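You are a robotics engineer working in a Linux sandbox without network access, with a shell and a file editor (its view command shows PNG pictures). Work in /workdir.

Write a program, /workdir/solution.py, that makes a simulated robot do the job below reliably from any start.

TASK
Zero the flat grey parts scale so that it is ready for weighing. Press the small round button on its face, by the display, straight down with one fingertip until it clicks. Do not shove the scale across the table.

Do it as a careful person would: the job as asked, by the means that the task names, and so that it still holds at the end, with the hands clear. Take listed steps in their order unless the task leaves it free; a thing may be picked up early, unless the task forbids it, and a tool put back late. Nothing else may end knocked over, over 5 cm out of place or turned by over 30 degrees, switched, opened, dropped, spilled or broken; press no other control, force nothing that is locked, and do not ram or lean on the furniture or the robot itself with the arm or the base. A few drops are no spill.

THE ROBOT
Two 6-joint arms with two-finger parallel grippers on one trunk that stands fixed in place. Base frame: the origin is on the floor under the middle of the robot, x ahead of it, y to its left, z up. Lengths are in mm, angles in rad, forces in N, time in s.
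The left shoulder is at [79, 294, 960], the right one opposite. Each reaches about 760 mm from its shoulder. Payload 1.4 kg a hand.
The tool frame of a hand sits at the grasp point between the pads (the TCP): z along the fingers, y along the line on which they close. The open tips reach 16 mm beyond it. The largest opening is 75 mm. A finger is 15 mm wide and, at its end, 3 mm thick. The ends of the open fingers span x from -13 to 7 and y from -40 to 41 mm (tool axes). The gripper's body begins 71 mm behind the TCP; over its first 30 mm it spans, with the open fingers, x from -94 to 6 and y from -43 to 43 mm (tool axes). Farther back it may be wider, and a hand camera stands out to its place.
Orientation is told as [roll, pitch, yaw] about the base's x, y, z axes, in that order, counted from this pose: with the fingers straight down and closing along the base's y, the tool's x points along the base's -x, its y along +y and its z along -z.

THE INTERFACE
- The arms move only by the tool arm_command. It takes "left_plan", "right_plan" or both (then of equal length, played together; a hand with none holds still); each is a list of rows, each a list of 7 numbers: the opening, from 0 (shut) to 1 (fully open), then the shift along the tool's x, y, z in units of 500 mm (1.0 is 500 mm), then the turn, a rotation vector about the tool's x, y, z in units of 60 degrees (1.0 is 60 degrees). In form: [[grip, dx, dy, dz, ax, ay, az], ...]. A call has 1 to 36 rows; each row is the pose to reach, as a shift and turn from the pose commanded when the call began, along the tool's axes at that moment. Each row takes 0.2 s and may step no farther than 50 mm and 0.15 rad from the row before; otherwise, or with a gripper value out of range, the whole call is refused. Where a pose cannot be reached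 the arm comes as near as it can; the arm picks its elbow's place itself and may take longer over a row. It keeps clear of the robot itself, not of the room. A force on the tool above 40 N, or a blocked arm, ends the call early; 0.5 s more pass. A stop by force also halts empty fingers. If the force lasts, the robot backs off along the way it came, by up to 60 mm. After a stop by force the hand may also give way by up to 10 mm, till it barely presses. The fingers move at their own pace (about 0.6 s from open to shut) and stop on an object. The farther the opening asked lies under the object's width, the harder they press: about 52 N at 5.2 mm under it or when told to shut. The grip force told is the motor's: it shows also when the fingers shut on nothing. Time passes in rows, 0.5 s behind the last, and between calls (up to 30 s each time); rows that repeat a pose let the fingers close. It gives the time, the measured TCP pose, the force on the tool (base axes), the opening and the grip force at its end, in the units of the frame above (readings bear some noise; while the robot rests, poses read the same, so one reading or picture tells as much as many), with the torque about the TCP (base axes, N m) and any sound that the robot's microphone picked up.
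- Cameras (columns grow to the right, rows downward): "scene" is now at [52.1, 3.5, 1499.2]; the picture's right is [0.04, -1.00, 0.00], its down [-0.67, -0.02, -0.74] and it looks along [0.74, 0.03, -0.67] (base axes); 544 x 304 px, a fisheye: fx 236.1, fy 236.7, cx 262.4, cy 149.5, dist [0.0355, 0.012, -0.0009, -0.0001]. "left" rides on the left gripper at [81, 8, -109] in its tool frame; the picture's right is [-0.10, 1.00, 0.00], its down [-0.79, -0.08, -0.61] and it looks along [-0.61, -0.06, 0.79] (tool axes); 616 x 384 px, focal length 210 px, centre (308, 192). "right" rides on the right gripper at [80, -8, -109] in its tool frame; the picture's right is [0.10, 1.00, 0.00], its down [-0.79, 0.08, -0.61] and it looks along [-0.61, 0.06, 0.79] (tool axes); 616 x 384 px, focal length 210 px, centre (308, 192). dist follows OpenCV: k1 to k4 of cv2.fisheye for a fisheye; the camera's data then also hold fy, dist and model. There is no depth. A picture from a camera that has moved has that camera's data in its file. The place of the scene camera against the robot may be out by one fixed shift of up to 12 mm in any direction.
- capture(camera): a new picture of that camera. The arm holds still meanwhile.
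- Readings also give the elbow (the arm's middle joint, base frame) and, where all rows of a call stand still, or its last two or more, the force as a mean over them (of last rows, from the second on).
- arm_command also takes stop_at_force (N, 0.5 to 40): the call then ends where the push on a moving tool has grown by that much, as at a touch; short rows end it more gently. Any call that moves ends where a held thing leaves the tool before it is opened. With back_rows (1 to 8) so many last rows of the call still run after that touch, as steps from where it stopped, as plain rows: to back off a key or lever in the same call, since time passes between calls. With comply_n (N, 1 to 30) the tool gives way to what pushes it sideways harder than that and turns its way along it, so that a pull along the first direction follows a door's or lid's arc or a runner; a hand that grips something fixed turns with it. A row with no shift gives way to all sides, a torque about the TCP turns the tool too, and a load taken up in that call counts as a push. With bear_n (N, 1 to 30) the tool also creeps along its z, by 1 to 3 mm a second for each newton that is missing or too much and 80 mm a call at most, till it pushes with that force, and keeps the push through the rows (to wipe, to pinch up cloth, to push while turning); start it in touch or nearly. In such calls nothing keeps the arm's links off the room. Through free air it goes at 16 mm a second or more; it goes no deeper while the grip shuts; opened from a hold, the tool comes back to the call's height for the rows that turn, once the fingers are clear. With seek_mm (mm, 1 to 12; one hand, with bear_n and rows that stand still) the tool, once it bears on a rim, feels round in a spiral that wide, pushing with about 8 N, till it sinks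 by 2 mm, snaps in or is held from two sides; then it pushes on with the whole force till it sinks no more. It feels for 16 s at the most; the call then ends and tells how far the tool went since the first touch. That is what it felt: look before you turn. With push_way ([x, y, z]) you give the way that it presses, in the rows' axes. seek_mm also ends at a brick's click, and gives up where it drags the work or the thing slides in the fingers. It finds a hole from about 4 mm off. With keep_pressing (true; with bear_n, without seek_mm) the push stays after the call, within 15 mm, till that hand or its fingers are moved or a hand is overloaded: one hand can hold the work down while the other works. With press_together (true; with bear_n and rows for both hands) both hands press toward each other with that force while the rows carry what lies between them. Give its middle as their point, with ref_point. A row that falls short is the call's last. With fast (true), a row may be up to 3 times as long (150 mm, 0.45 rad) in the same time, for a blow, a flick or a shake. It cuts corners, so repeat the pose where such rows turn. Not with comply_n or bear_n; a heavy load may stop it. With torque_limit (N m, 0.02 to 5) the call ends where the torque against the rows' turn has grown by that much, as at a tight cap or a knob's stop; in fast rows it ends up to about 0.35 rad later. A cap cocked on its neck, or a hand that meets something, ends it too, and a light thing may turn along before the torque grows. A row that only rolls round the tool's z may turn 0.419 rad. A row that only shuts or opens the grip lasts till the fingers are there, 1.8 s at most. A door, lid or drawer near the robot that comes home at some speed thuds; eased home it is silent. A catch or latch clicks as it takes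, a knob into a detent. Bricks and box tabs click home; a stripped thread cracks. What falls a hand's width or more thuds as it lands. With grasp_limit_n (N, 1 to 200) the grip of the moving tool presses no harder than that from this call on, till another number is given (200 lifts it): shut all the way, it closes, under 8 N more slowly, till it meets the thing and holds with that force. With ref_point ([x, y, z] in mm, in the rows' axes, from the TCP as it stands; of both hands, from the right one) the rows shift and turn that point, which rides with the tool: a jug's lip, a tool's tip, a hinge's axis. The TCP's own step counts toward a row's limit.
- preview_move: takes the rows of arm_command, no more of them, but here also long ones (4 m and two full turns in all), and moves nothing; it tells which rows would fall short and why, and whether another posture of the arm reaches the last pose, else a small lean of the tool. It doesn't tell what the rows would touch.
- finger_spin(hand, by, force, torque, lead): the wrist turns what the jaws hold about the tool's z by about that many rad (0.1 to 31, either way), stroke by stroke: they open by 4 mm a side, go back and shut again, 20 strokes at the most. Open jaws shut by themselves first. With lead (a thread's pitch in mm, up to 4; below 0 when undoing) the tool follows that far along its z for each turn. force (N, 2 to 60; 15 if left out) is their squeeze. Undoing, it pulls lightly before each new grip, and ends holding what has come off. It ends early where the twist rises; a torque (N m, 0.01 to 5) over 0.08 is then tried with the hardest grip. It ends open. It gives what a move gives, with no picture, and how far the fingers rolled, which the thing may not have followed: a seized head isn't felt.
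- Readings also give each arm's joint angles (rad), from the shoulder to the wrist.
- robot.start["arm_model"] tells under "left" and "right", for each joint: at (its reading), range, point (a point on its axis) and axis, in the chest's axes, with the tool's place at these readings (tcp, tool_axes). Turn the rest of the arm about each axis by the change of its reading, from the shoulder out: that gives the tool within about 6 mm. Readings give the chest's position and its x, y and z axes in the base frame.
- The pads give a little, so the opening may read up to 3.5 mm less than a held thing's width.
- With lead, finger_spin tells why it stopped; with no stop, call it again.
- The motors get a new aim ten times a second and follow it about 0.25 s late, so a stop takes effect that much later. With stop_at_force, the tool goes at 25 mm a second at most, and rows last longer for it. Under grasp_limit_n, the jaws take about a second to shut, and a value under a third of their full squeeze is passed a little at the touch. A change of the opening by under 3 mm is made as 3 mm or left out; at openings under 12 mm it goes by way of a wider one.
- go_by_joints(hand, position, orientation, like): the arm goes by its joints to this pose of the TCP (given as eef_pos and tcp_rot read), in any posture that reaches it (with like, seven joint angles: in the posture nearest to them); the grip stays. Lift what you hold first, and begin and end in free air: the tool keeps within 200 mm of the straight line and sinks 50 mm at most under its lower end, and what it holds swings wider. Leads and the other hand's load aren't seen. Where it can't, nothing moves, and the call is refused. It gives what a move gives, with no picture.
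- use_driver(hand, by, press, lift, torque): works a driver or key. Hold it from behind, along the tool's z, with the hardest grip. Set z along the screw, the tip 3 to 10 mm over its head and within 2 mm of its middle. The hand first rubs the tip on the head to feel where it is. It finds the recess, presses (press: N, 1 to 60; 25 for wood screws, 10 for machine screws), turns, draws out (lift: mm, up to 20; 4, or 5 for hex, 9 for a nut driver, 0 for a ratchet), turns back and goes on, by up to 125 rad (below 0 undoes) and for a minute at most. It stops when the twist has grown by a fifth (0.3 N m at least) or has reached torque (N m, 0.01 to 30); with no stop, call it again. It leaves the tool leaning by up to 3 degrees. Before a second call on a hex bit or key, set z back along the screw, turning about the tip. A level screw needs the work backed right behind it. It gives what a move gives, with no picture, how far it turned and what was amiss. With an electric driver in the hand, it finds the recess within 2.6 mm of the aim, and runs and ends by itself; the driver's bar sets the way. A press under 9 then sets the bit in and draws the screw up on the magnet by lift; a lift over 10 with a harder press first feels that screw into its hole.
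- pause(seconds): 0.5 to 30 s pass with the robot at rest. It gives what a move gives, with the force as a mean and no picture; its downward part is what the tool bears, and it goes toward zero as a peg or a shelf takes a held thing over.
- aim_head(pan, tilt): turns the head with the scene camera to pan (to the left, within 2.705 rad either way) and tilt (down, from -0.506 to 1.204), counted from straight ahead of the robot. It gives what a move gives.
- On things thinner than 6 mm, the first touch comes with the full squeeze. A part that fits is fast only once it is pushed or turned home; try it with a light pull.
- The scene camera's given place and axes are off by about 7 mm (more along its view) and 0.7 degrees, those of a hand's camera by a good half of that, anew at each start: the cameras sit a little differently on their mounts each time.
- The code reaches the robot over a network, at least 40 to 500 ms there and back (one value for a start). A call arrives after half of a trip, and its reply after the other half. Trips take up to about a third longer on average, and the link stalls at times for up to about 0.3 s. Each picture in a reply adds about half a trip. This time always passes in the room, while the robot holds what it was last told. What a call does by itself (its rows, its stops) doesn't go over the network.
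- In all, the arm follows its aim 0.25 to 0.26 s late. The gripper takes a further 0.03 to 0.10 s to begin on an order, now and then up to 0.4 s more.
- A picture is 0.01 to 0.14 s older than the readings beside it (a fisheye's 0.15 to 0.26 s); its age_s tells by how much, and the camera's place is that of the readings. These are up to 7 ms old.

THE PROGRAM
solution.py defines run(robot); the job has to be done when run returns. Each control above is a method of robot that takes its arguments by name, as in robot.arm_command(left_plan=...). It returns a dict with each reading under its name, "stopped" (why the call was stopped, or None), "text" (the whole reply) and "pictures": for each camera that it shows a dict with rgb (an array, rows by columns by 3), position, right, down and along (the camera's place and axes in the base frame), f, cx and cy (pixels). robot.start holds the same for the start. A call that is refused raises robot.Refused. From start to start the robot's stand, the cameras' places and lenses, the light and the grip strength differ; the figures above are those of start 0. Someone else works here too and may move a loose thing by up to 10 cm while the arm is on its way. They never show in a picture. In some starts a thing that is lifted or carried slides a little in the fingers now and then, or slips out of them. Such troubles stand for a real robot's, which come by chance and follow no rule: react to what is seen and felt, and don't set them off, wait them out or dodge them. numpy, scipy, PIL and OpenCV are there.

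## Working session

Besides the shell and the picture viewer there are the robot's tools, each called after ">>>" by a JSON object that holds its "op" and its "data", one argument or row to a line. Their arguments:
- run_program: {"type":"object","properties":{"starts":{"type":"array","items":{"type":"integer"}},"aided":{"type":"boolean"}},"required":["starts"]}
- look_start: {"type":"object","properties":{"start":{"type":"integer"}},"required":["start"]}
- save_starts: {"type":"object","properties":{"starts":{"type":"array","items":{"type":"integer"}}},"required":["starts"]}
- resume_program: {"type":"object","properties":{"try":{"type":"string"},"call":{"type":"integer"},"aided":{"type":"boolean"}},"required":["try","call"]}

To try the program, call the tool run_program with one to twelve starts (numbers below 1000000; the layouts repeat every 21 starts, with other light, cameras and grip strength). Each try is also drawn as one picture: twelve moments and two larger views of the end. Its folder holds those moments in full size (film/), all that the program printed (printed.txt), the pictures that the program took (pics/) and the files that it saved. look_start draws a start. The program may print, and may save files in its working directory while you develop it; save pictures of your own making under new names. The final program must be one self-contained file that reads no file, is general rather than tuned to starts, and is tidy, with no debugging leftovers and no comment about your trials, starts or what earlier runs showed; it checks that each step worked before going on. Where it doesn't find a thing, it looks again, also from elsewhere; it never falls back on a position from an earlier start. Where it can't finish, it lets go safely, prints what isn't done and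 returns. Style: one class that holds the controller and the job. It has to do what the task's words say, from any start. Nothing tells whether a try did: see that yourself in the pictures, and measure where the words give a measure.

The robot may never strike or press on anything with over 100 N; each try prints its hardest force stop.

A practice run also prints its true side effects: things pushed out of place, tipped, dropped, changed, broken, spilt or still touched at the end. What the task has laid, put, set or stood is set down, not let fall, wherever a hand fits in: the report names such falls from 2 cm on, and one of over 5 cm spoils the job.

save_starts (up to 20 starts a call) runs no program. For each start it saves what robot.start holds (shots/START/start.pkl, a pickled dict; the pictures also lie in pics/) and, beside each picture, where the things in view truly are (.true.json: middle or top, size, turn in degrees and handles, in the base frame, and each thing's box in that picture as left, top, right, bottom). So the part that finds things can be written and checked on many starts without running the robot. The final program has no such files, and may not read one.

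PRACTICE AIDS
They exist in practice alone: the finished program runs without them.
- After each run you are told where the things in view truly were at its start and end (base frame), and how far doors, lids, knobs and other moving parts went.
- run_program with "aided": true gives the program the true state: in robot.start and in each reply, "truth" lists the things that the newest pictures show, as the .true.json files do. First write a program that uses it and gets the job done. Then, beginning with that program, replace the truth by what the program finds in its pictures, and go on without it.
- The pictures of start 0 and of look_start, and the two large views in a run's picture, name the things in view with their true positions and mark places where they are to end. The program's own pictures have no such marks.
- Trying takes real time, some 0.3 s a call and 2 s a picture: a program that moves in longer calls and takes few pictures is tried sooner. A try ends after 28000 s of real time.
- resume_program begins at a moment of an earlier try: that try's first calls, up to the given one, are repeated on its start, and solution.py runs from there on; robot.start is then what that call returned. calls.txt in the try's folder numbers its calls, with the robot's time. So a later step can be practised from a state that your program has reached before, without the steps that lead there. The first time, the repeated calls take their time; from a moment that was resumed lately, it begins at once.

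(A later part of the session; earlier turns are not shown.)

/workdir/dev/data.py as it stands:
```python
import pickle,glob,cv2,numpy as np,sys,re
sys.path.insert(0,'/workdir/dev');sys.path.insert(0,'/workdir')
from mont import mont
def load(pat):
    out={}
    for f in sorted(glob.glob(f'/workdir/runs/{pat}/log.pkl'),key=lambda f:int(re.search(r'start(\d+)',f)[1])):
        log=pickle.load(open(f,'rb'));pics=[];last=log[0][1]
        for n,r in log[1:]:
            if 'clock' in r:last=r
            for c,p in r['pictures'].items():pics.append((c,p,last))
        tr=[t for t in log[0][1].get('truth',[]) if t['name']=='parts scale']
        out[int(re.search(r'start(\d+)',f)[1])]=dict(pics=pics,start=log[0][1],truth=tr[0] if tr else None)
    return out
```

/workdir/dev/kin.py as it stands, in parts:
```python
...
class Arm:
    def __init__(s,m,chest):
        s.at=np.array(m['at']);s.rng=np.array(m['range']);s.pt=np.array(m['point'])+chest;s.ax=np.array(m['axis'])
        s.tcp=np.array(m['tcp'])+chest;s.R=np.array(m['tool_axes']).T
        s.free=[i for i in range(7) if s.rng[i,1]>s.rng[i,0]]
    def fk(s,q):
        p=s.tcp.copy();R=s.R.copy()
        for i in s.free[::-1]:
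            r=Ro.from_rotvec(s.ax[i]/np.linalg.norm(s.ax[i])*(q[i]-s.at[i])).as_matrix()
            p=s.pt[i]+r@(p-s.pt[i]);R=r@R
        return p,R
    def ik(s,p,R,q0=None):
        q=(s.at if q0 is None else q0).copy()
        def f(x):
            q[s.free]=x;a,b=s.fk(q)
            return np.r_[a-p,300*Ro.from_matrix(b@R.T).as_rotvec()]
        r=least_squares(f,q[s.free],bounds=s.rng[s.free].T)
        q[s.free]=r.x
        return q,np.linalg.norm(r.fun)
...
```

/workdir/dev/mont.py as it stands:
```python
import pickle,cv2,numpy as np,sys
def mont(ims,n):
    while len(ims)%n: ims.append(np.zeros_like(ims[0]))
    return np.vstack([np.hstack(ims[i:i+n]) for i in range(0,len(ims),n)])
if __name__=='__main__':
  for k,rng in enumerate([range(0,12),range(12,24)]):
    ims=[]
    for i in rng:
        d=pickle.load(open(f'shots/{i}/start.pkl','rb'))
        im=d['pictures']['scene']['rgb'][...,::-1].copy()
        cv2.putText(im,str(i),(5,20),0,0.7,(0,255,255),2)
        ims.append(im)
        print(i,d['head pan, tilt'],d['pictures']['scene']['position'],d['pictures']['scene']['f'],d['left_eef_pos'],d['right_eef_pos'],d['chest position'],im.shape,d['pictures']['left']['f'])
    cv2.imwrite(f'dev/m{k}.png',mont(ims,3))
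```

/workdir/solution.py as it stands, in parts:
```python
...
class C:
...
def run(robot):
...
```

```bash
cd /workdir; head -5 runs/005_start0/printed.txt; python -c "
import sys;sys.path.insert(0,'dev')
from data import *
D=load('005_*')
cv2.imwrite('dev/v2.png',mont([cv2.resize(D[k]['pics'][0][1]['rgb'][:200,:300,::-1],None,fx=2,fy=2,interpolation=cv2.INTER_CUBIC) for k in (3,4)],2))
ims=[]
for k,js in ((4,[3,4,5,6,7,8]),(3,[5,8,10,12,13,14]),(0,[5,12,13,15,16,17])):
    for j in js:
        im=cv2.resize(D[k]['pics'][j][1]['rgb'][130:200,245:315,::-1],None,fx=4,fy=4,interpolation=cv2.INTER_CUBIC);cv2.putText(im,f'{k} {j}',(5,20),0,.6,(0,0,255),2);ims.append(im)
cv2.imwrite('dev/v.png',mont(ims,6))
"
```

```text
   gap [-60.3  98.5 120.9] w [-3.5  4.2 -0.5] b [700.1   3.  799.8] q [64.8 60.7 75.5]
   gap [-9.7 13.  54.2] w [-3.4  4.6 -0.8] b [707.5   5.  800.7] q [59.8 64.1 76.2] [2.9 3.3 0.2] [95.3 97.2]
   gap [-8.2 12.4 44.5] w [-3.9  3.5 -0.4] b [704.9  -1.4 796.5] q [56.3 45.2 79.3] [ 3.3  5.9 -0.4] [95.9 97.1]
   gap [-9.9 13.2 23.2] w [-3.3  4.5 -0.3] b [705.3  -1.3 801.2] q [54.  63.3 65.5] [ 3.1 -4.6  2.9] [96.1 97.2]
4 moved [-1.6  1.  -5.9] rot [ 0.2  0.6 -0.5] F [0.2, -0.7, -1.4] 35.1 [] ['left hand out of reach, approached as far as the arm can']   gap [-12.1  14.4  17.5] w [-3.2  4.6 -0.4] b [704.9  -1.5 801.1] q [51.8 63.1 66.9]
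```

View /workdir/dev/v.png

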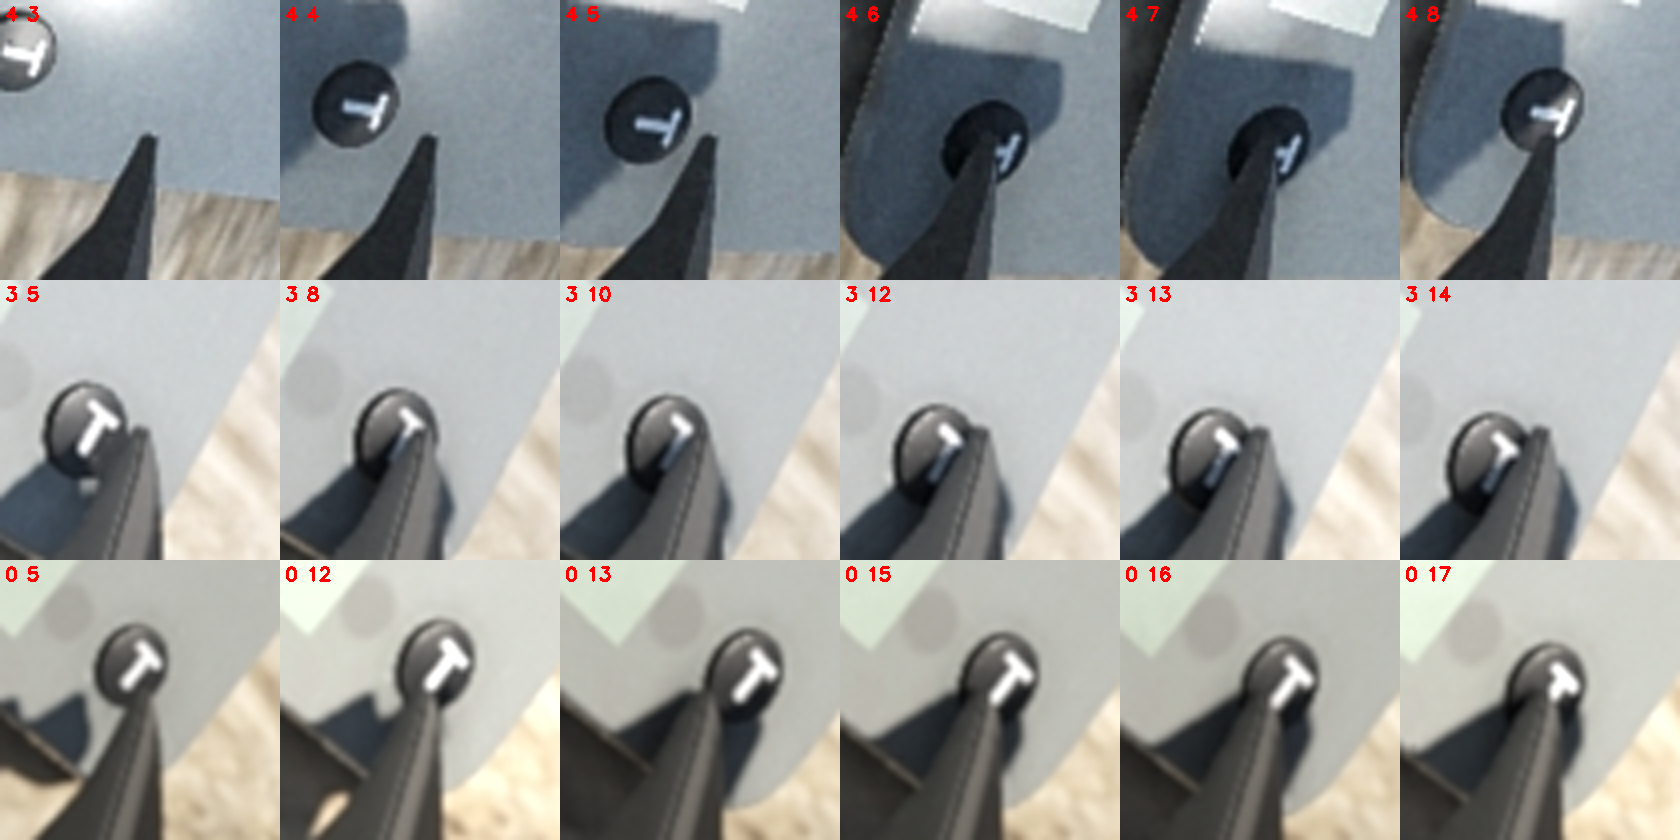

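View /workdir/dev/v2.png

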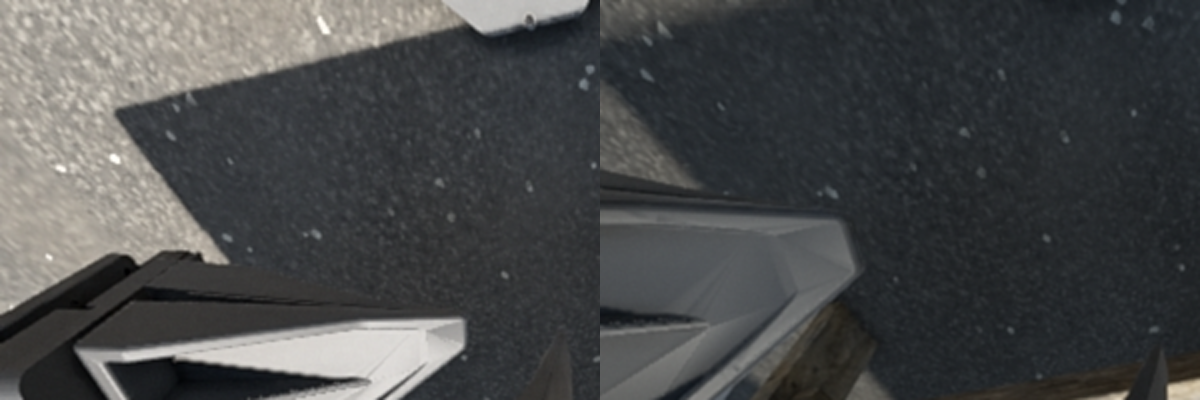

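```bash
cd /workdir; cat > dev/t5.py <<'E'
import sys;sys.path.insert(0,'dev')
from data import *
from kin import *
np.set_printoptions(suppress=True,linewidth=220,precision=2)
for k,H in((0,'left'),(3,'left'),(4,'right')):
    log=pickle.load(open(f'runs/005_start{k}/log.pkl','rb'));s=log[0][1];A=Arm(s['arm_model'][H],np.array(s['chest position']))
    mv=[r for n,r in log if n=='move']
    print(k,mv[3]['right_eef_pos'],mv[3]['left_eef_pos'])
    for r in mv[7:]:
        q=np.array(r[H+'_joint angles']);p,R=A.fk(q)
        J=np.array([np.r_[(A.fk(q+d)[0]-p)/1000,Ro.from_matrix(A.fk(q+d)[1]@R.T).as_rotvec()]*1e4 for d in np.eye(7)[A.free]*1e-4]).T
        print(r['clock'],r[H+'_eef_pos'],(p-r[H+'_eef_pos']).round(1),[float(x) for x in q[A.free]],'tau',J.T@np.r_[r[H+'_wrist_force'],r[H+'_ft_torque']],'OOR' if 'reach' in r['text'] else '',r.get('heard',''))
        if 'reach' in r['text']: t=[l for l in r['text'].split('\n') if 'reach' in l]
print(t)
E
python dev/t5.py
```

```text
0 [344.7, 53.6, 1002.4] [402.3, 136.8, 988.5]
21.1 [648.8, 103.4, 942.2] [-0.2 -0.3 -0.6] [0.393, 0.728, 1.292, 0.312, 1.569, -1.656] tau [-0.38  1.05  3.25  2.23  0.33  0.44]  
24.6 [704.6, 18.3, 874.5] [-0.1 -0.  -0.4] [0.489, 1.379, 0.321, 0.639, 1.632, -1.595] tau [ 0.09 -0.4   0.12  0.52  0.12  0.09] OOR 
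26.4 [699.9, 12.3, 857.0] [-0.3 -0.4 -0.7] [0.501, 1.447, 0.237, 0.679, 1.635, -1.59] tau [ 0.58  1.26  0.81  0.38 -0.21 -0.01] OOR 
28.0 [704.1, 9.7, 851.6] [ 0.1 -0.3  1. ] [0.501, 1.471, 0.22, 0.646, 1.635, -1.59] tau [ 0.26  2.08  1.39  0.73 -0.13  0.08] OOR 
29.8 [702.5, 10.7, 845.7] [-0.2 -0.3 -0. ] [0.501, 1.47, 0.239, 0.644, 1.635, -1.59] tau [ 0.41  0.96  0.58  0.21 -0.2   0.03] OOR 
31.6 [704.1, 9.9, 850.5] [-0.3 -0.2 -0.1] [0.501, 1.449, 0.271, 0.621, 1.635, -1.59] tau [ 0.12 -0.44 -0.06  0.27  0.03  0.05]  
33.5 [707.9, 14.4, 848.6] [0.2 0.1 0.2] [0.492, 1.433, 0.318, 0.579, 1.635, -1.593] tau [-0.58  0.72  0.74  0.68  0.2   0.09]  
35.5 [706.6, 13.3, 843.2] [0.1 0.2 0.2] [0.494, 1.433, 0.335, 0.569, 1.634, -1.597] tau [-0.48 -0.28 -0.34 -0.34 -0.02 -0.09]  
37.4 [706.5, 12.9, 839.2] [-0.4 -0.5 -0.5] [0.496, 1.433, 0.353, 0.552, 1.635, -1.595] tau [ 0.47  0.37 -0.06 -0.36 -0.33 -0.13]  
39.3 [707.2, 13.2, 839.7] [ 0.2  0.1 -0.1] [0.494, 1.436, 0.346, 0.552, 1.635, -1.595] tau [-0.32 -0.65 -0.1   0.33  0.21  0.02]  
41.2 [705.5, 11.8, 830.8] [ 0.4  0.3 -0.1] [0.497, 1.435, 0.38, 0.524, 1.637, -1.593] tau [-0.28 -0.16 -0.59 -0.78 -0.17 -0.2 ]  
43.1 [704.8, 13.0, 822.8] [ 0.1 -0.4  0. ] [0.497, 1.436, 0.405, 0.504, 1.637, -1.593] tau [-0.21 -0.15  0.02  0.14  0.06  0.04]  
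45.2 [706.4, 12.0, 823.7] [ 0.1 -0.2  0.2] [0.497, 1.436, 0.408, 0.49, 1.637, -1.592] tau [-1.27  0.06  0.66  0.92  0.49  0.2 ]  
47.2 [706.8, 10.0, 825.7] [0.2 0.3 0.3] [0.499, 1.435, 0.407, 0.485, 1.639, -1.592] tau [-0.5  -0.51 -0.97 -1.08 -0.14 -0.27]  
49.1 [707.5, 10.3, 823.6] [-0.2 -0.3 -0.1] [0.499, 1.436, 0.417, 0.471, 1.639, -1.592] tau [ 0.27 -0.81 -0.7  -0.47 -0.18 -0.11]  
51.0 [709.4, 10.2, 824.0] [ 0.2  0.2 -0. ] [0.497, 1.435, 0.426, 0.45, 1.639, -1.592] tau [-0.77  0.25  1.05  1.32  0.48  0.25]  click
53.3 [703.7, 13.2, 846.8] [ 0.   0.4 -1. ] [0.497, 1.435, 0.312, 0.604, 1.639, -1.592] tau [-0.5   1.21  1.    0.73  0.16  0.13] OOR 
3 [344.0, 52.6, 1003.2] [371.9, 110.7, 1001.1]
18.2 [631.7, 56.8, 950.6] [ 0.2  0.6 -0.1] [0.485, 0.677, 1.44, 0.087, 1.618, -1.62] tau [-0.46 -0.7   0.85  0.7   0.36  0.16]  
21.0 [713.8, -3.2, 880.3] [0.4 0.5 0.7] [0.51, 1.286, 0.59, 0.316, 1.637, -1.607] tau [-1.34  0.57  2.12  2.09  0.92  0.4 ]  
22.2 [712.3, -8.4, 840.6] [ 0.3  0.8 -1.2] [0.518, 1.367, 0.578, 0.265, 1.642, -1.602] tau [-1.25  0.07  1.33  1.44  0.72  0.25]  
23.2 [714.8, -9.4, 838.6] [-0.1  0.7 -1.7] [0.518, 1.388, 0.552, 0.262, 1.642, -1.604] tau [-0.91 -0.39  0.96  1.24  0.7   0.19]  
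24.4 [714.3, -9.5, 833.6] [ 0.3  0.8 -0.8] [0.518, 1.388, 0.571, 0.239, 1.642, -1.602] tau [ 0.32 -0.16 -0.51 -0.46 -0.27 -0.14]  
25.6 [714.6, -10.0, 833.6] [-0.  -0.3 -0.4] [0.52, 1.388, 0.574, 0.23, 1.642, -1.602] tau [-0.01 -0.49 -1.23 -1.1  -0.4  -0.27]  
27.0 [714.0, -10.1, 829.5] [-0.2  0.2 -0.7] [0.52, 1.388, 0.59, 0.216, 1.642, -1.602] tau [ 0.6  -1.04 -1.52 -1.15 -0.51 -0.26]  
28.2 [714.9, -10.0, 828.7] [ 0.2  1.1 -1.1] [0.518, 1.395, 0.583, 0.213, 1.642, -1.602] tau [-0.33 -0.02  0.81  0.88  0.37  0.16]  
29.4 [715.7, -10.1, 828.4] [0.6 0.5 0.1] [0.518, 1.398, 0.581, 0.202, 1.642, -1.602] tau [-0.68 -0.91  0.91  1.32  0.79  0.21]  
30.5 [716.4, -11.2, 827.7] [0.4 0.  0.6] [0.52, 1.401, 0.583, 0.188, 1.644, -1.602] tau [-1.46 -0.76  0.82  1.19  0.86  0.18]  
31.7 [718.4, -12.2, 827.7] [-0.   0.1 -0.3] [0.52, 1.414, 0.567, 0.182, 1.644, -1.602] tau [-0.95 -1.28  0.2   0.74  0.67  0.07]  
32.9 [719.3, -12.6, 827.2] [ 0.2 -0.2  0.7] [0.52, 1.417, 0.567, 0.169, 1.644, -1.602] tau [-0.66 -1.33 -0.68 -0.22  0.28 -0.05]  
34.3 [720.8, -13.2, 826.3] [0.  0.1 0.4] [0.52, 1.429, 0.553, 0.164, 1.646, -1.602] tau [-0.48 -2.21 -0.61  0.24  0.57  0.04]  click
36.0 [710.6, -7.5, 846.8] [ 0.1 -0.2  0.5] [0.52, 1.351, 0.572, 0.297, 1.644, -1.602] tau [ 0.47  0.98 -0.6  -1.11 -0.6  -0.3 ]  
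4 [343.7, 51.4, 999.6] [404.0, 131.9, 986.7]
17.7 [625.6, -0.8, 955.0] [ 0.2 -0.3 -0.1] [0.415, 1.161, 0.305, 1.072, 1.562, 1.646] tau [-0.17 -0.33  0.32  0.86 -0.08 -0.16]  
20.4 [666.8, -52.7, 857.7] [-0.1  0.4  0.9] [0.305, 1.234, 0.543, 0.773, 1.51, 1.559] tau [ 0.99 -0.74 -0.41 -0.08 -0.3   0.07]  
21.8 [667.8, -53.4, 829.8] [-0.5  0.6  0.1] [0.304, 1.239, 0.648, 0.66, 1.51, 1.557] tau [ 0.33  0.28  1.19  1.32 -0.23 -0.2 ]  
23.0 [668.8, -53.2, 822.2] [ 0.1 -0.5  0. ] [0.302, 1.243, 0.675, 0.621, 1.51, 1.557] tau [-0.02 -1.84 -1.44 -0.74 -0.04  0.23]  
24.3 [665.0, -54.7, 810.3] [-0.5 -0.  -0.6] [0.302, 1.243, 0.717, 0.595, 1.508, 1.557] tau [-0.38 -0.92 -1.73 -1.52  0.28  0.34]  
25.7 [665.0, -55.4, 808.0] [ 0.1 -0.5 -0.7] [0.3, 1.243, 0.728, 0.581, 1.508, 1.557] tau [-0.19 -1.02 -1.13 -0.78  0.12  0.19]  click
27.3 [659.2, -57.3, 824.2] [ 0.1 -0.4 -0.1] [0.3, 1.218, 0.696, 0.667, 1.508, 1.557] tau [-0.61  1.57  0.98  0.35  0.26 -0.04]  
['left hand out of reach, approached as far as the arm can: row 4 (row 4: the arm is stretched; short by 7.0 mm and 0.0 rad)']
```

```bash
cd /workdir; cat > dev/t6.py <<'E'
# replay the logged run through the experiment to recover commanded poses
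import sys,io,contextlib,os;sys.path.insert(0,'dev')
from data import *
from kin import Arm,Ro
import importlib.util
np.set_printoptions(suppress=True,linewidth=220,precision=2)
for k,H in((3,'left'),(4,'right')):
    log=pickle.load(open(f'runs/005_start{k}/log.pkl','rb'));s=log[0][1];A=Arm(s['arm_model'][H],np.array(s['chest position']))
    sp=importlib.util.spec_from_file_location('m',f'runs/005_start{k}/solution.py');m=importlib.util.module_from_spec(sp);sp.loader.exec_module(m)
    it=iter(log[1:]);cm=[]
    class Rb:
        start=s
        def __getattr__(self,n):return lambda **k:next(it)[1]
    om=m.C.move
    def mv(self,h,p,R,**kw):
        r=om(self,h,p,R,**kw);cm.append((np.array(p),R,r));return r
    m.C.move=mv;m.C.save=lambda s:0
    with contextlib.redirect_stdout(io.StringIO()):m.run(Rb())
    np.set_printoptions(suppress=True,linewidth=220,precision=2)
    for pc,Rc,r in cm[7:]:
        q=np.array(r[H+'_joint angles']);p,R=A.fk(q);qc,e=A.ik(pc,Rc,q)
        J=np.array([np.r_[(A.fk(q+d)[0]-p)/1000,Ro.from_matrix(A.fk(q+d)[1]@R.T).as_rotvec()]*1e4 for d in np.eye(7)[A.free]*1e-4]).T
        print((r[H+'_eef_pos']-pc).round(1),qc[A.free][1:4].round(3).tolist(),'dq',((q-qc)[A.free]*1000).round(),'tau',J.T@np.r_[r[H+'_wrist_force'],r[H+'_ft_torque']])
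    print()
E
python dev/t6.py
```

```text
[-53.2  -6.7   0.9] [0.872, 1.1, 0.233] dq [  56. -195.  340. -146.   42.   35.] tau [-0.46 -0.7   0.85  0.7   0.36  0.16]
[-48.1  -6.1   4.9] [1.485, 0.24, 0.437] dq [  47. -199.  350. -121.   45.   37.] tau [-1.34  0.57  2.12  2.09  0.92  0.4 ]
[-48.6  -6.2   2.2] [1.552, 0.24, 0.374] dq [  47. -185.  338. -109.   44.   36.] tau [-1.25  0.07  1.33  1.44  0.72  0.25]
[-47.6  -7.    6. ] [1.563, 0.24, 0.362] dq [  48. -175.  312. -100.   45.   35.] tau [-0.91 -0.39  0.96  1.24  0.7   0.19]
[-47.5  -8.1   5. ] [1.57, 0.24, 0.357] dq [  49. -182.  331. -118.   46.   37.] tau [ 0.32 -0.16 -0.51 -0.46 -0.27 -0.14]
[-47.2  -8.6   9. ] [1.577, 0.24, 0.35] dq [  51. -189.  334. -120.   46.   37.] tau [-0.01 -0.49 -1.23 -1.1  -0.4  -0.27]
[-47.8  -8.7   8.9] [1.584, 0.24, 0.343] dq [  51. -196.  350. -127.   46.   37.] tau [ 0.6  -1.04 -1.52 -1.15 -0.51 -0.26]
[-46.9  -8.6  12.1] [1.592, 0.24, 0.336] dq [  49. -197.  343. -123.   46.   37.] tau [-0.33 -0.02  0.81  0.88  0.37  0.16]
[-46.1  -8.7  15.8] [1.599, 0.24, 0.329] dq [  49. -201.  341. -127.   46.   37.] tau [-0.68 -0.91  0.91  1.32  0.79  0.21]
[-45.4  -9.8  19.1] [1.606, 0.24, 0.322] dq [  51. -205.  343. -134.   48.   37.] tau [-1.46 -0.76  0.82  1.19  0.86  0.18]
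[-43.4 -10.8  23.1] [1.613, 0.24, 0.315] dq [  51. -199.  327. -133.   49.   37.] tau [-0.95 -1.28  0.2   0.74  0.67  0.07]
[-42.5 -11.2  26.6] [1.621, 0.24, 0.308] dq [  51. -204.  327. -139.   49.   37.] tau [-0.66 -1.33 -0.68 -0.22  0.28 -0.05]
[-41.  -11.8  29.7] [1.628, 0.24, 0.301] dq [  51. -199.  313. -137.   51.   37.] tau [-0.48 -2.21 -0.61  0.24  0.57  0.04]
[-51.2  -6.1 -15.8] [1.509, 0.24, 0.414] dq [  51. -158.  332. -117.   47.   38.] tau [ 0.47  0.98 -0.6  -1.11 -0.6  -0.3 ]

[-3.  -2.4  5.4] [1.204, 0.24, 1.101] dq [ -4. -43.  65. -29.  -6.  -9.] tau [-0.17 -0.33  0.32  0.86 -0.08 -0.16]
[-0.   0.6  5.4] [1.244, 0.546, 0.764] dq [  3. -10.  -3.   9.   7.   3.] tau [ 0.99 -0.74 -0.41 -0.08 -0.3   0.07]
[ 2.4 -0.   6.1] [1.241, 0.665, 0.648] dq [  2.  -2. -17.  12.   7.   0.] tau [ 0.33  0.28  1.19  1.32 -0.23 -0.2 ]
[ 4.4  0.1 10.8] [1.245, 0.706, 0.603] dq [ -1.  -2. -31.  18.   7.  -0.] tau [-0.02 -1.84 -1.44 -0.74 -0.04  0.23]
[ 2.5 -1.   2.9] [1.235, 0.743, 0.577] dq [ -1.   8. -26.  18.   4.  -0.] tau [-0.38 -0.92 -1.73 -1.52  0.28  0.34]
[ 2.5 -1.7  4.6] [1.241, 0.748, 0.566] dq [ -3.   2. -20.  15.   4.  -0.] tau [-0.19 -1.02 -1.13 -0.78  0.12  0.19]
[ -3.3  -3.6 -17.2] [1.202, 0.673, 0.68] dq [ -3.  16.  23. -13.   4.  -0.] tau [-0.61  1.57  0.98  0.35  0.26 -0.04]
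```

```bash
cd /workdir; cat > dev/main.py <<'E'
"""Zero the parts scale: press its tare button straight down with one fingertip.

Lengths are in mm, angles in rad and forces in N.

A "fit" is seven numbers that lay the model of the scale's face over a picture:
the top of the button (x, y, z), the scale's yaw, and the rotation vector by
which the camera is truly turned against its reading.
"""
import itertools

import cv2
import numpy as np
from scipy.optimize import least_squares
from scipy.spatial.transform import Rotation

# The scale's face, from its middle: x to the reader's right, y away from the reader.
FACE_HALF = np.array([84.0, 109.0])
CORNER_RADIUS = 21.0
DISPLAY_AT = np.array([0.2, -85.7])
DISPLAY_HALF = np.array([30.0, 12.1])
BUTTON_AT = np.array([54.7, -86.0])
BUTTON_RADIUS = 8.6
BUTTON_HEIGHT = 2.6
BENCH_HEIGHT = 780.0  # middle of the range of heights that is searched

# The hand leans forward and lies on its side, so that one finger is the lowest.
HANDS = ("right", "left")
FINGERS_DOWN = np.diag([-1.0, 1.0, -1.0])
PARKED = {"left": np.array([300.0, 300.0, 980.0]), "right": np.array([300.0, -300.0, 980.0])}
GRIP = 0.46
ROLL = np.radians(95)
LEANS = np.radians(np.arange(20, 63, 2))
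ELBOW = 3
ELBOW_EASY, ELBOW_LEAST = 0.8, 0.33
JOINT_STIFFNESS = np.array([80, 80, 80, 80, 40, 10, 10]) * 1000.0  # N mm per rad

# Tool frame: the middle of the lower finger's end, and its corner that the camera sees.
FINGERTIP = np.array([3.5, -19.5, 16.0])
FINGER_CORNER = np.array([7.0, -18.8, 16.0])
FINGER_THICKNESS = 3.0
# A finger's end in its hand's picture, in pixels outward and rootward from that corner.
FINGER_OUTLINE = np.array([(-3.3, 18), (-3.0, 8), (-1.4, 0), (1.4, 0), (11.5, 18)])

VIEW_HEIGHT = 130.0
HOVER_HEIGHTS = (50.0, 22.0, 9.0)
AIM_TOLERANCE = 2.5
PRESS_FORCES = (1, 2, 3, 4, 5, 6.5, 8, 10, 12, 15)
FOLLOW_THROUGH = 1.5

# Searches for the face: how far round the guess, the lifts, yaws and camera tilts
# (degrees) tried, the guess's uncertainty, and the edge search widths (pixels).
HEAD_SEARCH = dict(
    reach=400, blur=0.4, keep=8, lifts=(-80, -40, 0, 40, 80), yaws=range(-180, 180, 4),
    tilts=(0,), sigma=(500, 500, 60, 3, 0.004, 0.004, 0.004), widths=(3, 2, 2))
WIDE_SEARCH = dict(
    reach=140, blur=1.0, keep=50, lifts=(-36, -18, 0, 18, 36), yaws=range(-12, 13, 4),
    tilts=(-6, -3, 0, 3, 6), sigma=(60, 60, 20, 0.05, 0.07, 0.07, 0.05),
    widths=(10, 7, 5, 3, 2, 2))
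NEAR_SEARCH = dict(
    reach=40, blur=1.0, keep=20, lifts=(-8, 0, 8), yaws=(-3, 0, 3),
    tilts=(-2, 0, 2), sigma=(20, 20, 8, 0.02, 0.02, 0.02, 0.01), widths=(10, 7, 5, 3, 2, 2))
HEAD_AIMS = ((0.0, 0.8), (0.45, 0.8), (-0.45, 0.8), (0.1, 0.6), (-0.1, 1.0))
ATTEMPTS = 5
UP = np.array([0.0, 0.0, 1.0])


class ScaleZeroer:
    """Finds the scale, steers a fingertip onto its button by sight and presses it."""

    def __init__(self, robot):
        self.robot = robot
        self.readings = robot.start
        self.commanded = {hand: self.pose(hand) for hand in HANDS}
        self.mounts = {hand: self.camera_mount(hand) for hand in HANDS}
        self.parts, self.edge_points, self.edge_normals = self.face_edges()
        self.hand = None
        self.fit = None
        self.backdrop = None
        self.fingertip = None
        self.clicked = False
        self.trouble = None

    # ---- the job ----

    def zero_scale(self):
        for attempt in range(ATTEMPTS):
            try:
                if self.park() and self.find_scale() and self.approach(attempt):
                    self.work_button()
            except self.robot.Refused as refusal:
                self.fail(f"a call was refused ({refusal})")
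            clear = self.withdraw()
            if self.clicked:
                break
        if self.clicked:
            print("Done: the scale's button was pressed and clicked.")
        else:
            print(f"Not done: the scale is not zeroed, because {self.trouble}.")
        if not clear:
            print("Not done: the hands did not get back to their places.")

    def fail(self, trouble):
        print(f"Setback: {trouble}.")
        self.trouble = trouble
        return False

    def park(self):
        """Take both hands aside, clear of the table and of the head's view."""
        for hand in HANDS:
            away = np.linalg.norm(self.pose(hand)[0] - PARKED[hand]) > 25
            if away and not self.travel(hand, PARKED[hand], FINGERS_DOWN):
                return self.fail(f"the {hand} hand did not get out of the way")
        self.hand = None
        return True

    def find_scale(self):
        """Look for the scale with the head, in one direction after another."""
        for pan, tilt in HEAD_AIMS:
            self.readings = self.robot.aim_head(pan=pan, tilt=tilt)
            self.readings = self.robot.pause(seconds=0.5)
            view = self.capture("scene")
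            ray = view["axes"][2]
            middle = view["position"] + ray * (BENCH_HEIGHT - view["position"][2]) / ray[2]
            self.fit, match = self.locate(view, np.r_[middle, -np.pi / 2, 0, 0, 0], HEAD_SEARCH)
            if match["outline"] > 0.4 and match["display"] > 0.1:
                return True
        return self.fail("the head camera does not show the scale")

    def approach(self, attempt):
        """Bring a hand high over the button and find the scale in that hand's camera."""
        options = sorted((*self.posture(hand), hand) for hand in HANDS)
        options = [option for option in options if np.isfinite(option[0])]
        if not options:
            return self.fail("the button is out of reach")
        _, heading, lean, self.hand = options[attempt % len(options)]
        eye, axes = self.mounts[self.hand]
        self.fingertip = axes @ (FINGERTIP - eye)
        self.backdrop = None
        rotation = self.orientation(heading, lean)
        for back, aside in ((50, 40), (90, 90), (50, -10)):
            tip = self.fit[:3] + self.turn(heading * UP) @ [-back, aside, VIEW_HEIGHT]
            if not self.travel(self.hand, tip - rotation @ FINGERTIP, rotation):
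                return self.fail("the hand did not get over the scale")
            if self.look(WIDE_SEARCH) is not None:
                return True
        return self.fail("the hand camera does not show the scale")

    def work_button(self):
        """Line up and press; after a miss, lift the finger and line up anew."""
        strain, heading, lean = self.posture(self.hand)
        if not np.isfinite(strain):
            return self.fail(f"the button is out of the {self.hand} hand's reach")
        rotation = self.orientation(heading, lean)
        tip = self.fit[:3] + self.turn(heading * UP) @ [-20, 0, 80]
        if not self.travel(self.hand, tip - rotation @ FINGERTIP, rotation):
            return self.fail("the hand did not get over the button")
        for _ in range(3):
            gap = self.line_up()
            if gap is None:
                return False
            if self.press(gap):
                return True
        return False

    def line_up(self):
        """Come down by stages; give the gap once the fingertip is just over the button."""
        gap = self.look(WIDE_SEARCH)
        stage = 0
        for _ in range(12):
            if gap is None:
                self.fail("the hand camera lost sight of the scale")
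                return None
            if not self.nudge(HOVER_HEIGHTS[stage] * UP - gap):
                self.fail("the hand was stopped on its way down")
                return None
            gap = self.look(NEAR_SEARCH)
            if gap is None:
                continue
            miss = np.hypot(*gap[:2])
            if miss < AIM_TOLERANCE and gap[2] < HOVER_HEIGHTS[-1] + 7:
                return gap
            stage = 0 if miss > 15 else min(stage + 1, len(HOVER_HEIGHTS) - 1)
        self.fail("the fingertip did not settle over the button")
        return None

    def press(self, gap):
        """Set the fingertip on the button, push harder until it clicks, and lift it off."""
        position, rotation = self.commanded[self.hand]
        position = position - gap * [0.5, 0.5, 1.0]
        shift, twist = self.give_per_newton(self.hand)

        def push(force):
            return self.move(self.hand, position + force * shift,
                             self.turn(force * twist) @ rotation, stride=5)

        self.trouble = "the button did not click"
        for force in (0, *PRESS_FORCES):
            moved = push(force)
            if "click" in str(self.readings.get("heard", "")):
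                self.clicked = True
                if moved:
                    push(force + FOLLOW_THROUGH)
                break
            gap = self.look(NEAR_SEARCH) if moved else None
            if gap is None or np.hypot(*gap[:2]) > BUTTON_RADIUS - 2:
                self.trouble = "the fingertip did not stay on the button"
                break
            position = position - [0.5 * gap[0], 0.5 * gap[1], max(gap[2] - 3, 0)]
        self.move(self.hand, position + HOVER_HEIGHTS[0] * UP, rotation, stride=12)
        return self.clicked or self.fail(self.trouble)

    def withdraw(self):
        """Lift the working hand and park it; tell whether both hands are parked."""
        try:
            if self.hand is not None:
                self.nudge(np.array([-30.0, 0.0, 70.0]))
            return self.park()
        except self.robot.Refused as refusal:
            return self.fail(f"a call was refused ({refusal})")

    # ---- motion ----

    @staticmethod
    def turn(vector):
        return Rotation.from_rotvec(vector).as_matrix()

    def orientation(self, heading, lean):
        return (self.turn(heading * UP) @ self.turn([0, -lean, 0])
                @ FINGERS_DOWN @ self.turn(ROLL * UP))

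    def pose(self, hand):
        rotation = Rotation.from_euler("xyz", self.readings[f"{hand}_tcp_rot"]).as_matrix()
        return np.array(self.readings[f"{hand}_eef_pos"], float), rotation @ FINGERS_DOWN

    def move(self, hand, position, rotation, stride):
        """Ease the commanded pose along a straight line; tell whether nothing stopped it."""
        start, axes = self.commanded[hand]
        shift = axes.T @ (position - start)
        twist = Rotation.from_matrix(axes.T @ rotation).as_rotvec()
        count = max(np.linalg.norm(shift) / stride, np.linalg.norm(twist) / 0.09)
        count = int(np.clip(np.ceil(count), 3, 34))
        shares = (1 - np.cos(np.pi * np.arange(1, count + 1) / count)) / 2
        whole = np.r_[shift / 500, twist / np.radians(60)]
        rows = [[GRIP, *(share * whole).tolist()] for share in (*shares, 1, 1)]
        self.readings = self.robot.arm_command(**{f"{hand}_plan": rows})
        stopped = self.readings["stopped"] is not None
        fell_short = "out of reach" in self.readings["text"]
        self.commanded[hand] = self.pose(hand) if stopped or fell_short else (position, rotation)
        return not stopped

    def travel(self, hand, position, rotation):
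        """Go through free air to a pose; tell whether the hand arrived."""
        self.commanded[hand] = self.pose(hand)
        return (self.move(hand, position, rotation, stride=25)
                and np.linalg.norm(self.pose(hand)[0] - position) < 35)

    def nudge(self, shift):
        position, rotation = self.commanded[self.hand]
        return self.move(self.hand, position + shift, rotation, stride=8)

    # ---- kinematics ----

    def tool_at(self, hand, joints):
        """The tool's pose at these joint angles."""
        model = self.robot.start["arm_model"][hand]
        position, rotation = np.array(model["tcp"]), np.array(model["tool_axes"]).T
        turns = self.turn(np.array(model["axis"]) * (joints - model["at"])[:, None])
        for point, turn in zip(np.array(model["point"])[::-1], turns[::-1]):
            position, rotation = point + turn @ (position - point), turn @ rotation
        chest = np.array(self.robot.start["chest axes"]).T
        return self.robot.start["chest position"] + chest @ position, chest @ rotation

    def elbow_angle(self, hand, tip, rotation):
        """The elbow's angle with the fingertip at this place; 0 if it can't get there."""
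        low, high = np.array(self.robot.start["arm_model"][hand]["range"]).T
        low, high = low - 1e-6, high + 1e-6

        def error(joints):
            position, axes = self.tool_at(hand, joints)
            twist = Rotation.from_matrix(axes @ rotation.T).as_rotvec()
            return np.r_[position + axes @ FINGERTIP - tip, 300 * twist]

        solution = least_squares(error, (low + high) / 2, bounds=(low, high), max_nfev=40)
        return solution.x[ELBOW] if np.linalg.norm(solution.fun) < 1 else 0.0

    def posture(self, hand):
        """Strain, heading and the least lean at which the hand reaches the button with ease."""
        shoulder = np.add(self.robot.start["arm_model"][hand]["point"][0],
                          self.robot.start["chest position"])
        way = self.fit[:2] - shoulder[:2]
        heading = np.arctan2(way[1], way[0])
        for lean in LEANS:
            elbow = self.elbow_angle(hand, self.fit[:3] + 20 * UP, self.orientation(heading, lean))
            if elbow > ELBOW_EASY:
                break
        return np.linalg.norm(way) if elbow > ELBOW_LEAST else np.inf, heading, lean

    def give_per_newton(self, hand):
        """Shift and turn of the command that make the soft joints push 1 N straight down.

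        A command that only goes deeper would also push forward, and so skid the
        fingertip off the button or shove the scale.
        """
        joints = np.array(self.readings[f"{hand}_joint angles"], float)
        position, rotation = self.tool_at(hand, joints)
        step = 1e-4
        give = np.zeros((2, 3))
        for change, stiffness in zip(np.eye(len(joints)) * step, JOINT_STIFFNESS):
            moved, turned = self.tool_at(hand, joints + change)
            shift = (moved - position) / step
            twist = Rotation.from_matrix(turned @ rotation.T).as_rotvec() / step
            lever = -UP @ (shift + np.cross(twist, rotation @ FINGERTIP))
            give += np.array([shift, twist]) * lever / stiffness
        return give

    # ---- cameras ----

    def camera_mount(self, hand):
        """The hand camera's place and axes in the tool frame."""
        picture = self.robot.start["pictures"].get(hand)
        picture = picture or self.robot.capture(camera=hand)["pictures"][hand]
        position, rotation = self.pose(hand)
        axes = np.array([picture["right"], picture["down"], picture["along"]])
        return rotation.T @ (picture["position"] - position), axes @ rotation

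    def capture(self, camera):
        """A new picture as a pinhole view, in log lightness and two colour contrasts."""
        picture = self.robot.capture(camera=camera)["pictures"][camera]
        rgb, f = picture["rgb"], picture["f"]
        lens = np.array([[f, 0, picture["cx"]], [0, picture.get("fy", f), picture["cy"]], [0, 0, 1]])
        if picture.get("model") == "fisheye":
            flat = np.array([[1.25 * f, 0, 400], [0, 1.25 * f, 220], [0, 0, 1]])
            maps = cv2.fisheye.initUndistortRectifyMap(
                lens, np.array(picture["dist"], float), np.eye(3), flat, (800, 440), cv2.CV_32FC1)
            rgb, lens = cv2.remap(rgb, *maps, cv2.INTER_CUBIC, borderMode=cv2.BORDER_REPLICATE), flat
        rgb = rgb.astype(np.float32)
        r, g, b = cv2.split(np.log(cv2.GaussianBlur(rgb, (0, 0), 0.6) + 20))
        return dict(tone=cv2.merge([(r + g + b) / 3, 1.5 * (r - b), 1.5 * (2 * g - r - b)]),
                    grey=rgb.mean(axis=2), lens=lens, position=np.array(picture["position"], float),
                    axes=np.array([picture["right"], picture["down"], picture["along"]], float))

    def look(self, search):
        """The gap from the button's top to the fingertip (base axes); None if not seen."""
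        view = self.capture(self.hand)
        self.find_fingertip(view)
        fit, match = self.locate(view, self.fit, search)
        if match["outline"] < 0.3 or match["button"] < 0.2 or match["all"] < 0.38:
            return None
        self.fit = fit
        return view["position"] + self.turn(fit[4:]) @ view["axes"].T @ self.fingertip - fit[:3]

    def find_fingertip(self, view):
        """Place the fingertip in the camera's frame, from both finger ends and their spacing.

        The fingers stay put in their hand's pictures, so the brightest of each pixel
        over these pictures shows them dark on a ground free of cracks and shadows.
        """
        grey = view["grey"]
        self.backdrop = grey if self.backdrop is None else np.maximum(self.backdrop, grey)
        eye, axes = self.mounts[self.hand]
        corners = (FINGER_CORNER * [[1, 1, 1], [1, -1, 1]] - eye) @ axes.T
        pixels = (corners / corners[:, 2:] @ view["lens"].T)[:, :2]
        across = (pixels[1] - pixels[0]) / np.linalg.norm(pixels[1] - pixels[0])
        rootward = np.array([-across[1], across[0]])

        zoom, margin, apex, size = 6, 22, np.array([7, 5]), np.array([24, 23])
        wedge = np.ones(size[::-1] * zoom, np.float32)
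        cv2.fillPoly(wedge, [np.int32((FINGER_OUTLINE + apex) * zoom)], 0)
        wedge = cv2.GaussianBlur(wedge, (0, 0), 0.7 * zoom)
        rays = []
        for pixel, outward in zip(pixels, (-across, across)):
            frame = np.c_[outward, rootward]
            warp = np.c_[frame / zoom, pixel - frame @ (apex + margin)]
            patch = cv2.warpAffine(self.backdrop, warp, ((size + 2 * margin) * zoom).tolist(),
                                   flags=cv2.INTER_CUBIC | cv2.WARP_INVERSE_MAP)
            _, match, _, at = cv2.minMaxLoc(cv2.matchTemplate(patch, wedge, cv2.TM_CCOEFF_NORMED))
            if match < 0.85:
                return
            rays.append(np.linalg.solve(view["lens"], [*warp @ [*(at + apex * zoom), 1], 1]))
        spacing = self.readings[f"{self.hand}_gripper_width"] + FINGER_THICKNESS
        depths = np.linalg.lstsq(np.c_[-rays[0], rays[1]], spacing * axes[:, 1], rcond=None)[0]
        corner = depths[0] * rays[0]
        if np.linalg.norm(corner - corners[0]) < 18:
            self.fingertip = corner + axes @ (FINGERTIP - FINGER_CORNER)

    # ---- finding the scale's face in a view ----

    @staticmethod
    def face_edges():
        """Points on the edges of the face: their part, place and outward normal."""
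        edges = []
        boxes = (("outline", np.zeros(2), FACE_HALF, CORNER_RADIUS + 4, 9),
                 ("display", DISPLAY_AT, DISPLAY_HALF, 4, 5))
        for part, middle, half, inset, pitch in boxes:
            for normal in np.array([[1.0, 0], [0, 1], [-1, 0], [0, -1]]):
                along = np.array([-normal[1], normal[0]])
                span = abs(along @ half) - inset
                for offset in np.linspace(-span, span, int(2 * span / pitch) + 1):
                    edges.append((part, [*middle + normal * half + offset * along, 0], [*normal, 0]))
        for angle in np.radians(np.arange(15, 360, 30)):
            normal = np.array([np.cos(angle), np.sin(angle)])
            centre = np.sign(normal) * (FACE_HALF - CORNER_RADIUS)
            edges.append(("outline", [*centre + CORNER_RADIUS * normal, 0], [*normal, 0]))
        for angle in np.radians(np.arange(0, 360, 20)):
            normal = np.array([np.cos(angle), np.sin(angle)])
            rim = BUTTON_AT + BUTTON_RADIUS * normal
            edges.append(("button", [*rim, BUTTON_HEIGHT], [*normal, 0]))
        return [np.array(column) for column in zip(*edges)]

    def projection(self, view, fit):
        """The 3 x 4 matrix from the face's frame to the view's pixels."""
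        yaw = self.turn(fit[3] * UP)
        middle = fit[:3] - yaw @ [*BUTTON_AT, BUTTON_HEIGHT]
        camera = view["lens"] @ view["axes"] @ self.turn(fit[4:]).T
        return camera @ np.c_[yaw, middle - view["position"]]

    def project(self, view, fit, points):
        matrix = self.projection(view, fit)
        scaled = points @ matrix[:, :3].T + matrix[:, 3]
        return scaled[:, :2] / np.maximum(scaled[:, 2:], 1.0)

    def locate(self, view, guess, search):
        """The best fit round a guess, and how well each part of the face matches (0 to 1)."""
        soft = cv2.GaussianBlur(view["tone"], (0, 0), search["blur"])
        eye, tilts = view["position"], np.radians(search["tilts"])
        seeds = []
        for lift, yaw, roll, pitch in itertools.product(
                search["lifts"], np.radians(search["yaws"]), tilts, tilts):
            seed = guess + [0, 0, 0, yaw, roll, pitch, 0]
            ray = self.turn([roll, pitch, 0]) @ (guess[:3] - eye)
            seed[:3] = eye + ray * (guess[2] + lift - eye[2]) / ray[2]
            seeds.append(self.slide(view, soft, seed, search["reach"]))
        seeds.sort(key=lambda scored: -scored[0])
        seeds = [guess] + [seed for _, seed in seeds[:search["keep"]]]
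        fits = [self.refine(view, seed, guess, search) for seed in seeds]
        return max(fits, key=lambda fitted: fitted[1]["all"])

    def slide(self, view, tone, seed, reach):
        """Slide a fit in its plane to where a smooth plate with display and button lies."""
        cell = 4.0
        steps = int(reach / cell)
        half = np.ceil((FACE_HALF + reach) / cell).astype(int) + 5
        grid = np.array([[1, 0, -half[0]], [0, 1, -half[1]], [0, 0, 0], [0, 0, 1 / cell]])
        plan = cv2.warpPerspective(
            tone, self.projection(view, seed) @ grid, (2 * half + 1).tolist(),
            flags=cv2.INTER_LINEAR | cv2.WARP_INVERSE_MAP, borderMode=cv2.BORDER_REPLICATE)

        def capped(contrast, level):
            return contrast / np.sqrt(contrast * contrast + level * level)

        def edginess(dx, dy):
            slope = cv2.Sobel(plan, -1, dx, dy, scale=0.25)
            return capped(np.sqrt(cv2.transform(slope * slope, np.ones((1, 3)))), 0.12)

        def mean(image, at, span):
            boxed = cv2.blur(image, [2 * int(side / cell) + 1 for side in span])
            column, row = half + np.round(np.array(at) / cell).astype(int)
            return boxed[row - steps:row + steps + 1, column - steps:column + steps + 1]

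        wide, long = FACE_HALF
        sides, ends = edginess(1, 0), edginess(0, 1)
        outline = sum(mean(sides, (sign * wide, 0), (0, long - 15))
                      + mean(ends, (0, sign * long), (wide - 15, 0)) for sign in (-1, 1)) / 4
        rough = mean(np.maximum(sides, ends), (0, 10), (wide - 10, long - 35))
        light = plan[..., 0].copy()
        green = light + plan[..., 2]
        beside = (mean(green, DISPLAY_AT + [0, 22], (30, 4))
                  + mean(green, DISPLAY_AT - [52, 0], (12, 8))) / 2
        display = capped(mean(green, DISPLAY_AT, DISPLAY_HALF - 3) - beside, 0.08)
        button = capped(mean(light, BUTTON_AT, (16, 16)) - mean(light, BUTTON_AT, (5, 5)), 0.08)
        _, score, _, at = cv2.minMaxLoc(outline - rough + 0.15 * (display + button))
        shift = self.turn(seed[3] * UP) @ [*(np.array(at) - steps) * cell, 0]
        return score, seed + [*shift, 0, 0, 0, 0]

    def refine(self, view, fit, guess, search):
        """Draw a fit onto the picture's edges by robust least squares, and rate it."""
        sigma = np.array(search["sigma"])
        for width in search["widths"]:
            edges = self.find_edges(view, fit, width)
            tolerance = max(0.6, width / 4)

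            def misses(trial):
                offsets = self.project(view, trial, edges["points"]) - edges["pixels"]
                return np.sum(offsets * edges["across"], axis=1) / tolerance

            for _ in range(4):
                miss = misses(fit)
                slopes = np.array([misses(fit + step) - miss for step in np.diag(sigma) / 100]) * 100
                weighted = slopes * edges["merit"] / (1 + miss ** 2) ** 2
                fit = fit - sigma * np.linalg.solve(weighted @ slopes.T + np.eye(len(fit)),
                                                    weighted @ miss + (fit - guess) / sigma)
        edges = self.find_edges(view, fit, 4)
        hits = edges["merit"] * np.exp(-0.5 * (edges["offsets"] / 0.9) ** 2)
        match = {}
        for part in ("outline", "display", "button"):
            own = self.parts == part
            match[part] = hits[own].sum() / max(edges["seen"][own].sum(), own.sum() / 2)
        match["all"] = (2 * match["outline"] + match["display"] + match["button"]) / 4
        return fit, match

    def find_edges(self, view, fit, width):
        """For each edge point, the likeliest edge in the picture within so many pixels."""
        outline, display, button = (self.parts == part for part in ("outline", "display", "button"))
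        points, normals = self.edge_points.copy(), self.edge_normals
        # On the camera's side the button's dark shape ends at its foot, not its top.
        eye = self.turn(-fit[3] * UP) @ (view["position"] - fit[:3])
        points[button & (normals @ eye > 0), 2] = 0
        pixels = self.project(view, fit, points)
        along = self.project(view, fit, points + np.cross(UP, normals)) - pixels
        across = along[:, ::-1] * [-1, 1] / np.linalg.norm(along, axis=1, keepdims=True)

        def sample(places):
            return cv2.remap(view["tone"], places.astype(np.float32), None, cv2.INTER_LINEAR,
                             borderMode=cv2.BORDER_REPLICATE)

        def inward(values, half_pixels):
            return np.roll(values, half_pixels, axis=1)

        steps = np.arange(-width - 5, width + 5.01, 0.5)
        line = pixels[:, None] + steps[:, None] * across[:, None]
        spread = along * np.select([outline, display], [4, 2.5], 1.2)[:, None]
        profile = np.mean([sample(line + t * spread[:, None]) for t in np.linspace(-1, 1, 5)], axis=0)
        light = profile[..., 0].copy()
        profile[..., 0] = np.exp(light - light.max(axis=1, keepdims=True))
        change = inward(profile, -2) - inward(profile, 2)
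        contrast = np.linalg.norm(change, axis=2)

        # The display is lighter and greener than the face, and the button darker.
        strength = contrast.copy()
        strength[display] = -0.7 * (change[display, :, 0] + change[display, :, 2])
        strength[button] = change[button, :, 0]
        peaks = (strength >= inward(strength, 1)) & (strength > inward(strength, -1))
        peaks &= (np.abs(steps) <= width) & (strength > 0.015)
        # The face's side of an edge is smooth, and not as dark as the scale's shadow.
        busy = np.where(outline[:, None], np.maximum(inward(contrast, 6), inward(contrast, 8)),
                        np.maximum(inward(contrast, -6), inward(contrast, -8)))
        face = np.percentile(sample(self.project(view, fit, 0.7 * points[outline])[None])[..., 0], 35)
        peaks[outline] &= inward(light, 5)[outline] > face - 0.3
        merit = peaks * strength / (np.abs(strength) + 1.5 * busy + 0.04)
        merit *= 1 - 0.3 * (steps / width) ** 2

        each, best = np.arange(len(points)), merit.argmax(axis=1).clip(1, len(steps) - 2)
        before, top, after = (strength[each, best + k] for k in (-1, 0, 1))
        fraction = (after - before) / np.maximum(2 * top - before - after, 1e-6)
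        offsets = steps[best] + 0.25 * np.clip(fraction, -1, 1)
        seen = np.all((pixels > 3) & (pixels < np.array(view["grey"].shape[::-1]) - 4), axis=1)
        return dict(points=points, pixels=pixels + offsets[:, None] * across, across=across,
                    offsets=offsets, merit=merit[each, best] * seen, seen=seen)


def run(robot):
    ScaleZeroer(robot).zero_scale()
E
cat > dev/dbg.py <<'E'


import pickle
class Dbg(ScaleZeroer):
    def __init__(s,robot):
        s.lines=[];s.looks=[];s.inpress=False;s.sum=[]
        super().__init__(robot)
    def p(s,*a):
        with np.printoptions(suppress=True,linewidth=220,precision=1): s.lines.append(' '.join(str(x) for x in a))
    def locate(s,view,guess,search):
        r=super().locate(view,guess,search);s.m=r[1];s.f=r[0]
        s.looks.append(dict(guess=guess,fit=r[0],match=r[1],reach=search['reach'],hand=s.hand))
        if search is HEAD_SEARCH:s.p('head',r[0][:3],np.degrees(r[0][3:4]),(np.array(list(r[1].values()))*100).round())
        return r
    def look(s,search):
        g=super().look(search);eye,ax=s.mounts[s.hand];s.g=g
        s.p('    gap',g,'b',s.f[:3],'w',np.degrees(s.f[3:]),'q',(np.array(list(s.m.values()))*100).round(),'tip',None if s.fingertip is None else ax.T@s.fingertip+eye-FINGERTIP)
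        return g
    def posture(s,h):
        r=super().posture(h);s.p('posture',h,np.array([r[0]]),np.degrees(r[1:]));s.lean=np.degrees(r[2]);return r
    def press(s,gap):
        s.inpress=True;s.n=0;s.b0=s.fit[:3].copy();s.p('PRESS');r=super().press(gap);s.inpress=False;return r
    def move(s,h,p,R,stride):
        ok=super().move(h,p,R,stride);r=s.readings;T,Rm=s.pose(h)
        s.p(h,r['clock'],'err',T-p,'F',r[h+'_wrist_force'],'elbow',r[h+'_joint angles'][3],r[h+'_gripper_width'],r['stopped'] or '',r.get('heard',''),'OOR' if 'out of reach' in r['text'] else '')
        if s.inpress and stride<10:
            s.n+=1
            if s.clicked or r.get('heard'):
                g=s.look(NEAR_SEARCH)
                s.sum.append(f"step{s.n} {r.get('heard','')} over {(T-p)[2]:.0f} gap {None if g is None else g.round(1)}")
        return ok
def run(robot):
    d=Dbg(robot)
    try:d.zero_scale()
    finally:
        open('dbg.txt','w').write('\n'.join(d.lines)+'\n');pickle.dump(d.looks,open('looks.pkl','wb'))
        print(d.looks[-1]['hand'],'lean',round(d.lean),'looks',len(d.looks),'minq',round(min(l['match']['all'] for l in d.looks[1:]),2),' | '.join(d.sum))
E
cat dev/main.py dev/dbg.py > solution.py; python -c "import solution"
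```

```text
(no output)
```

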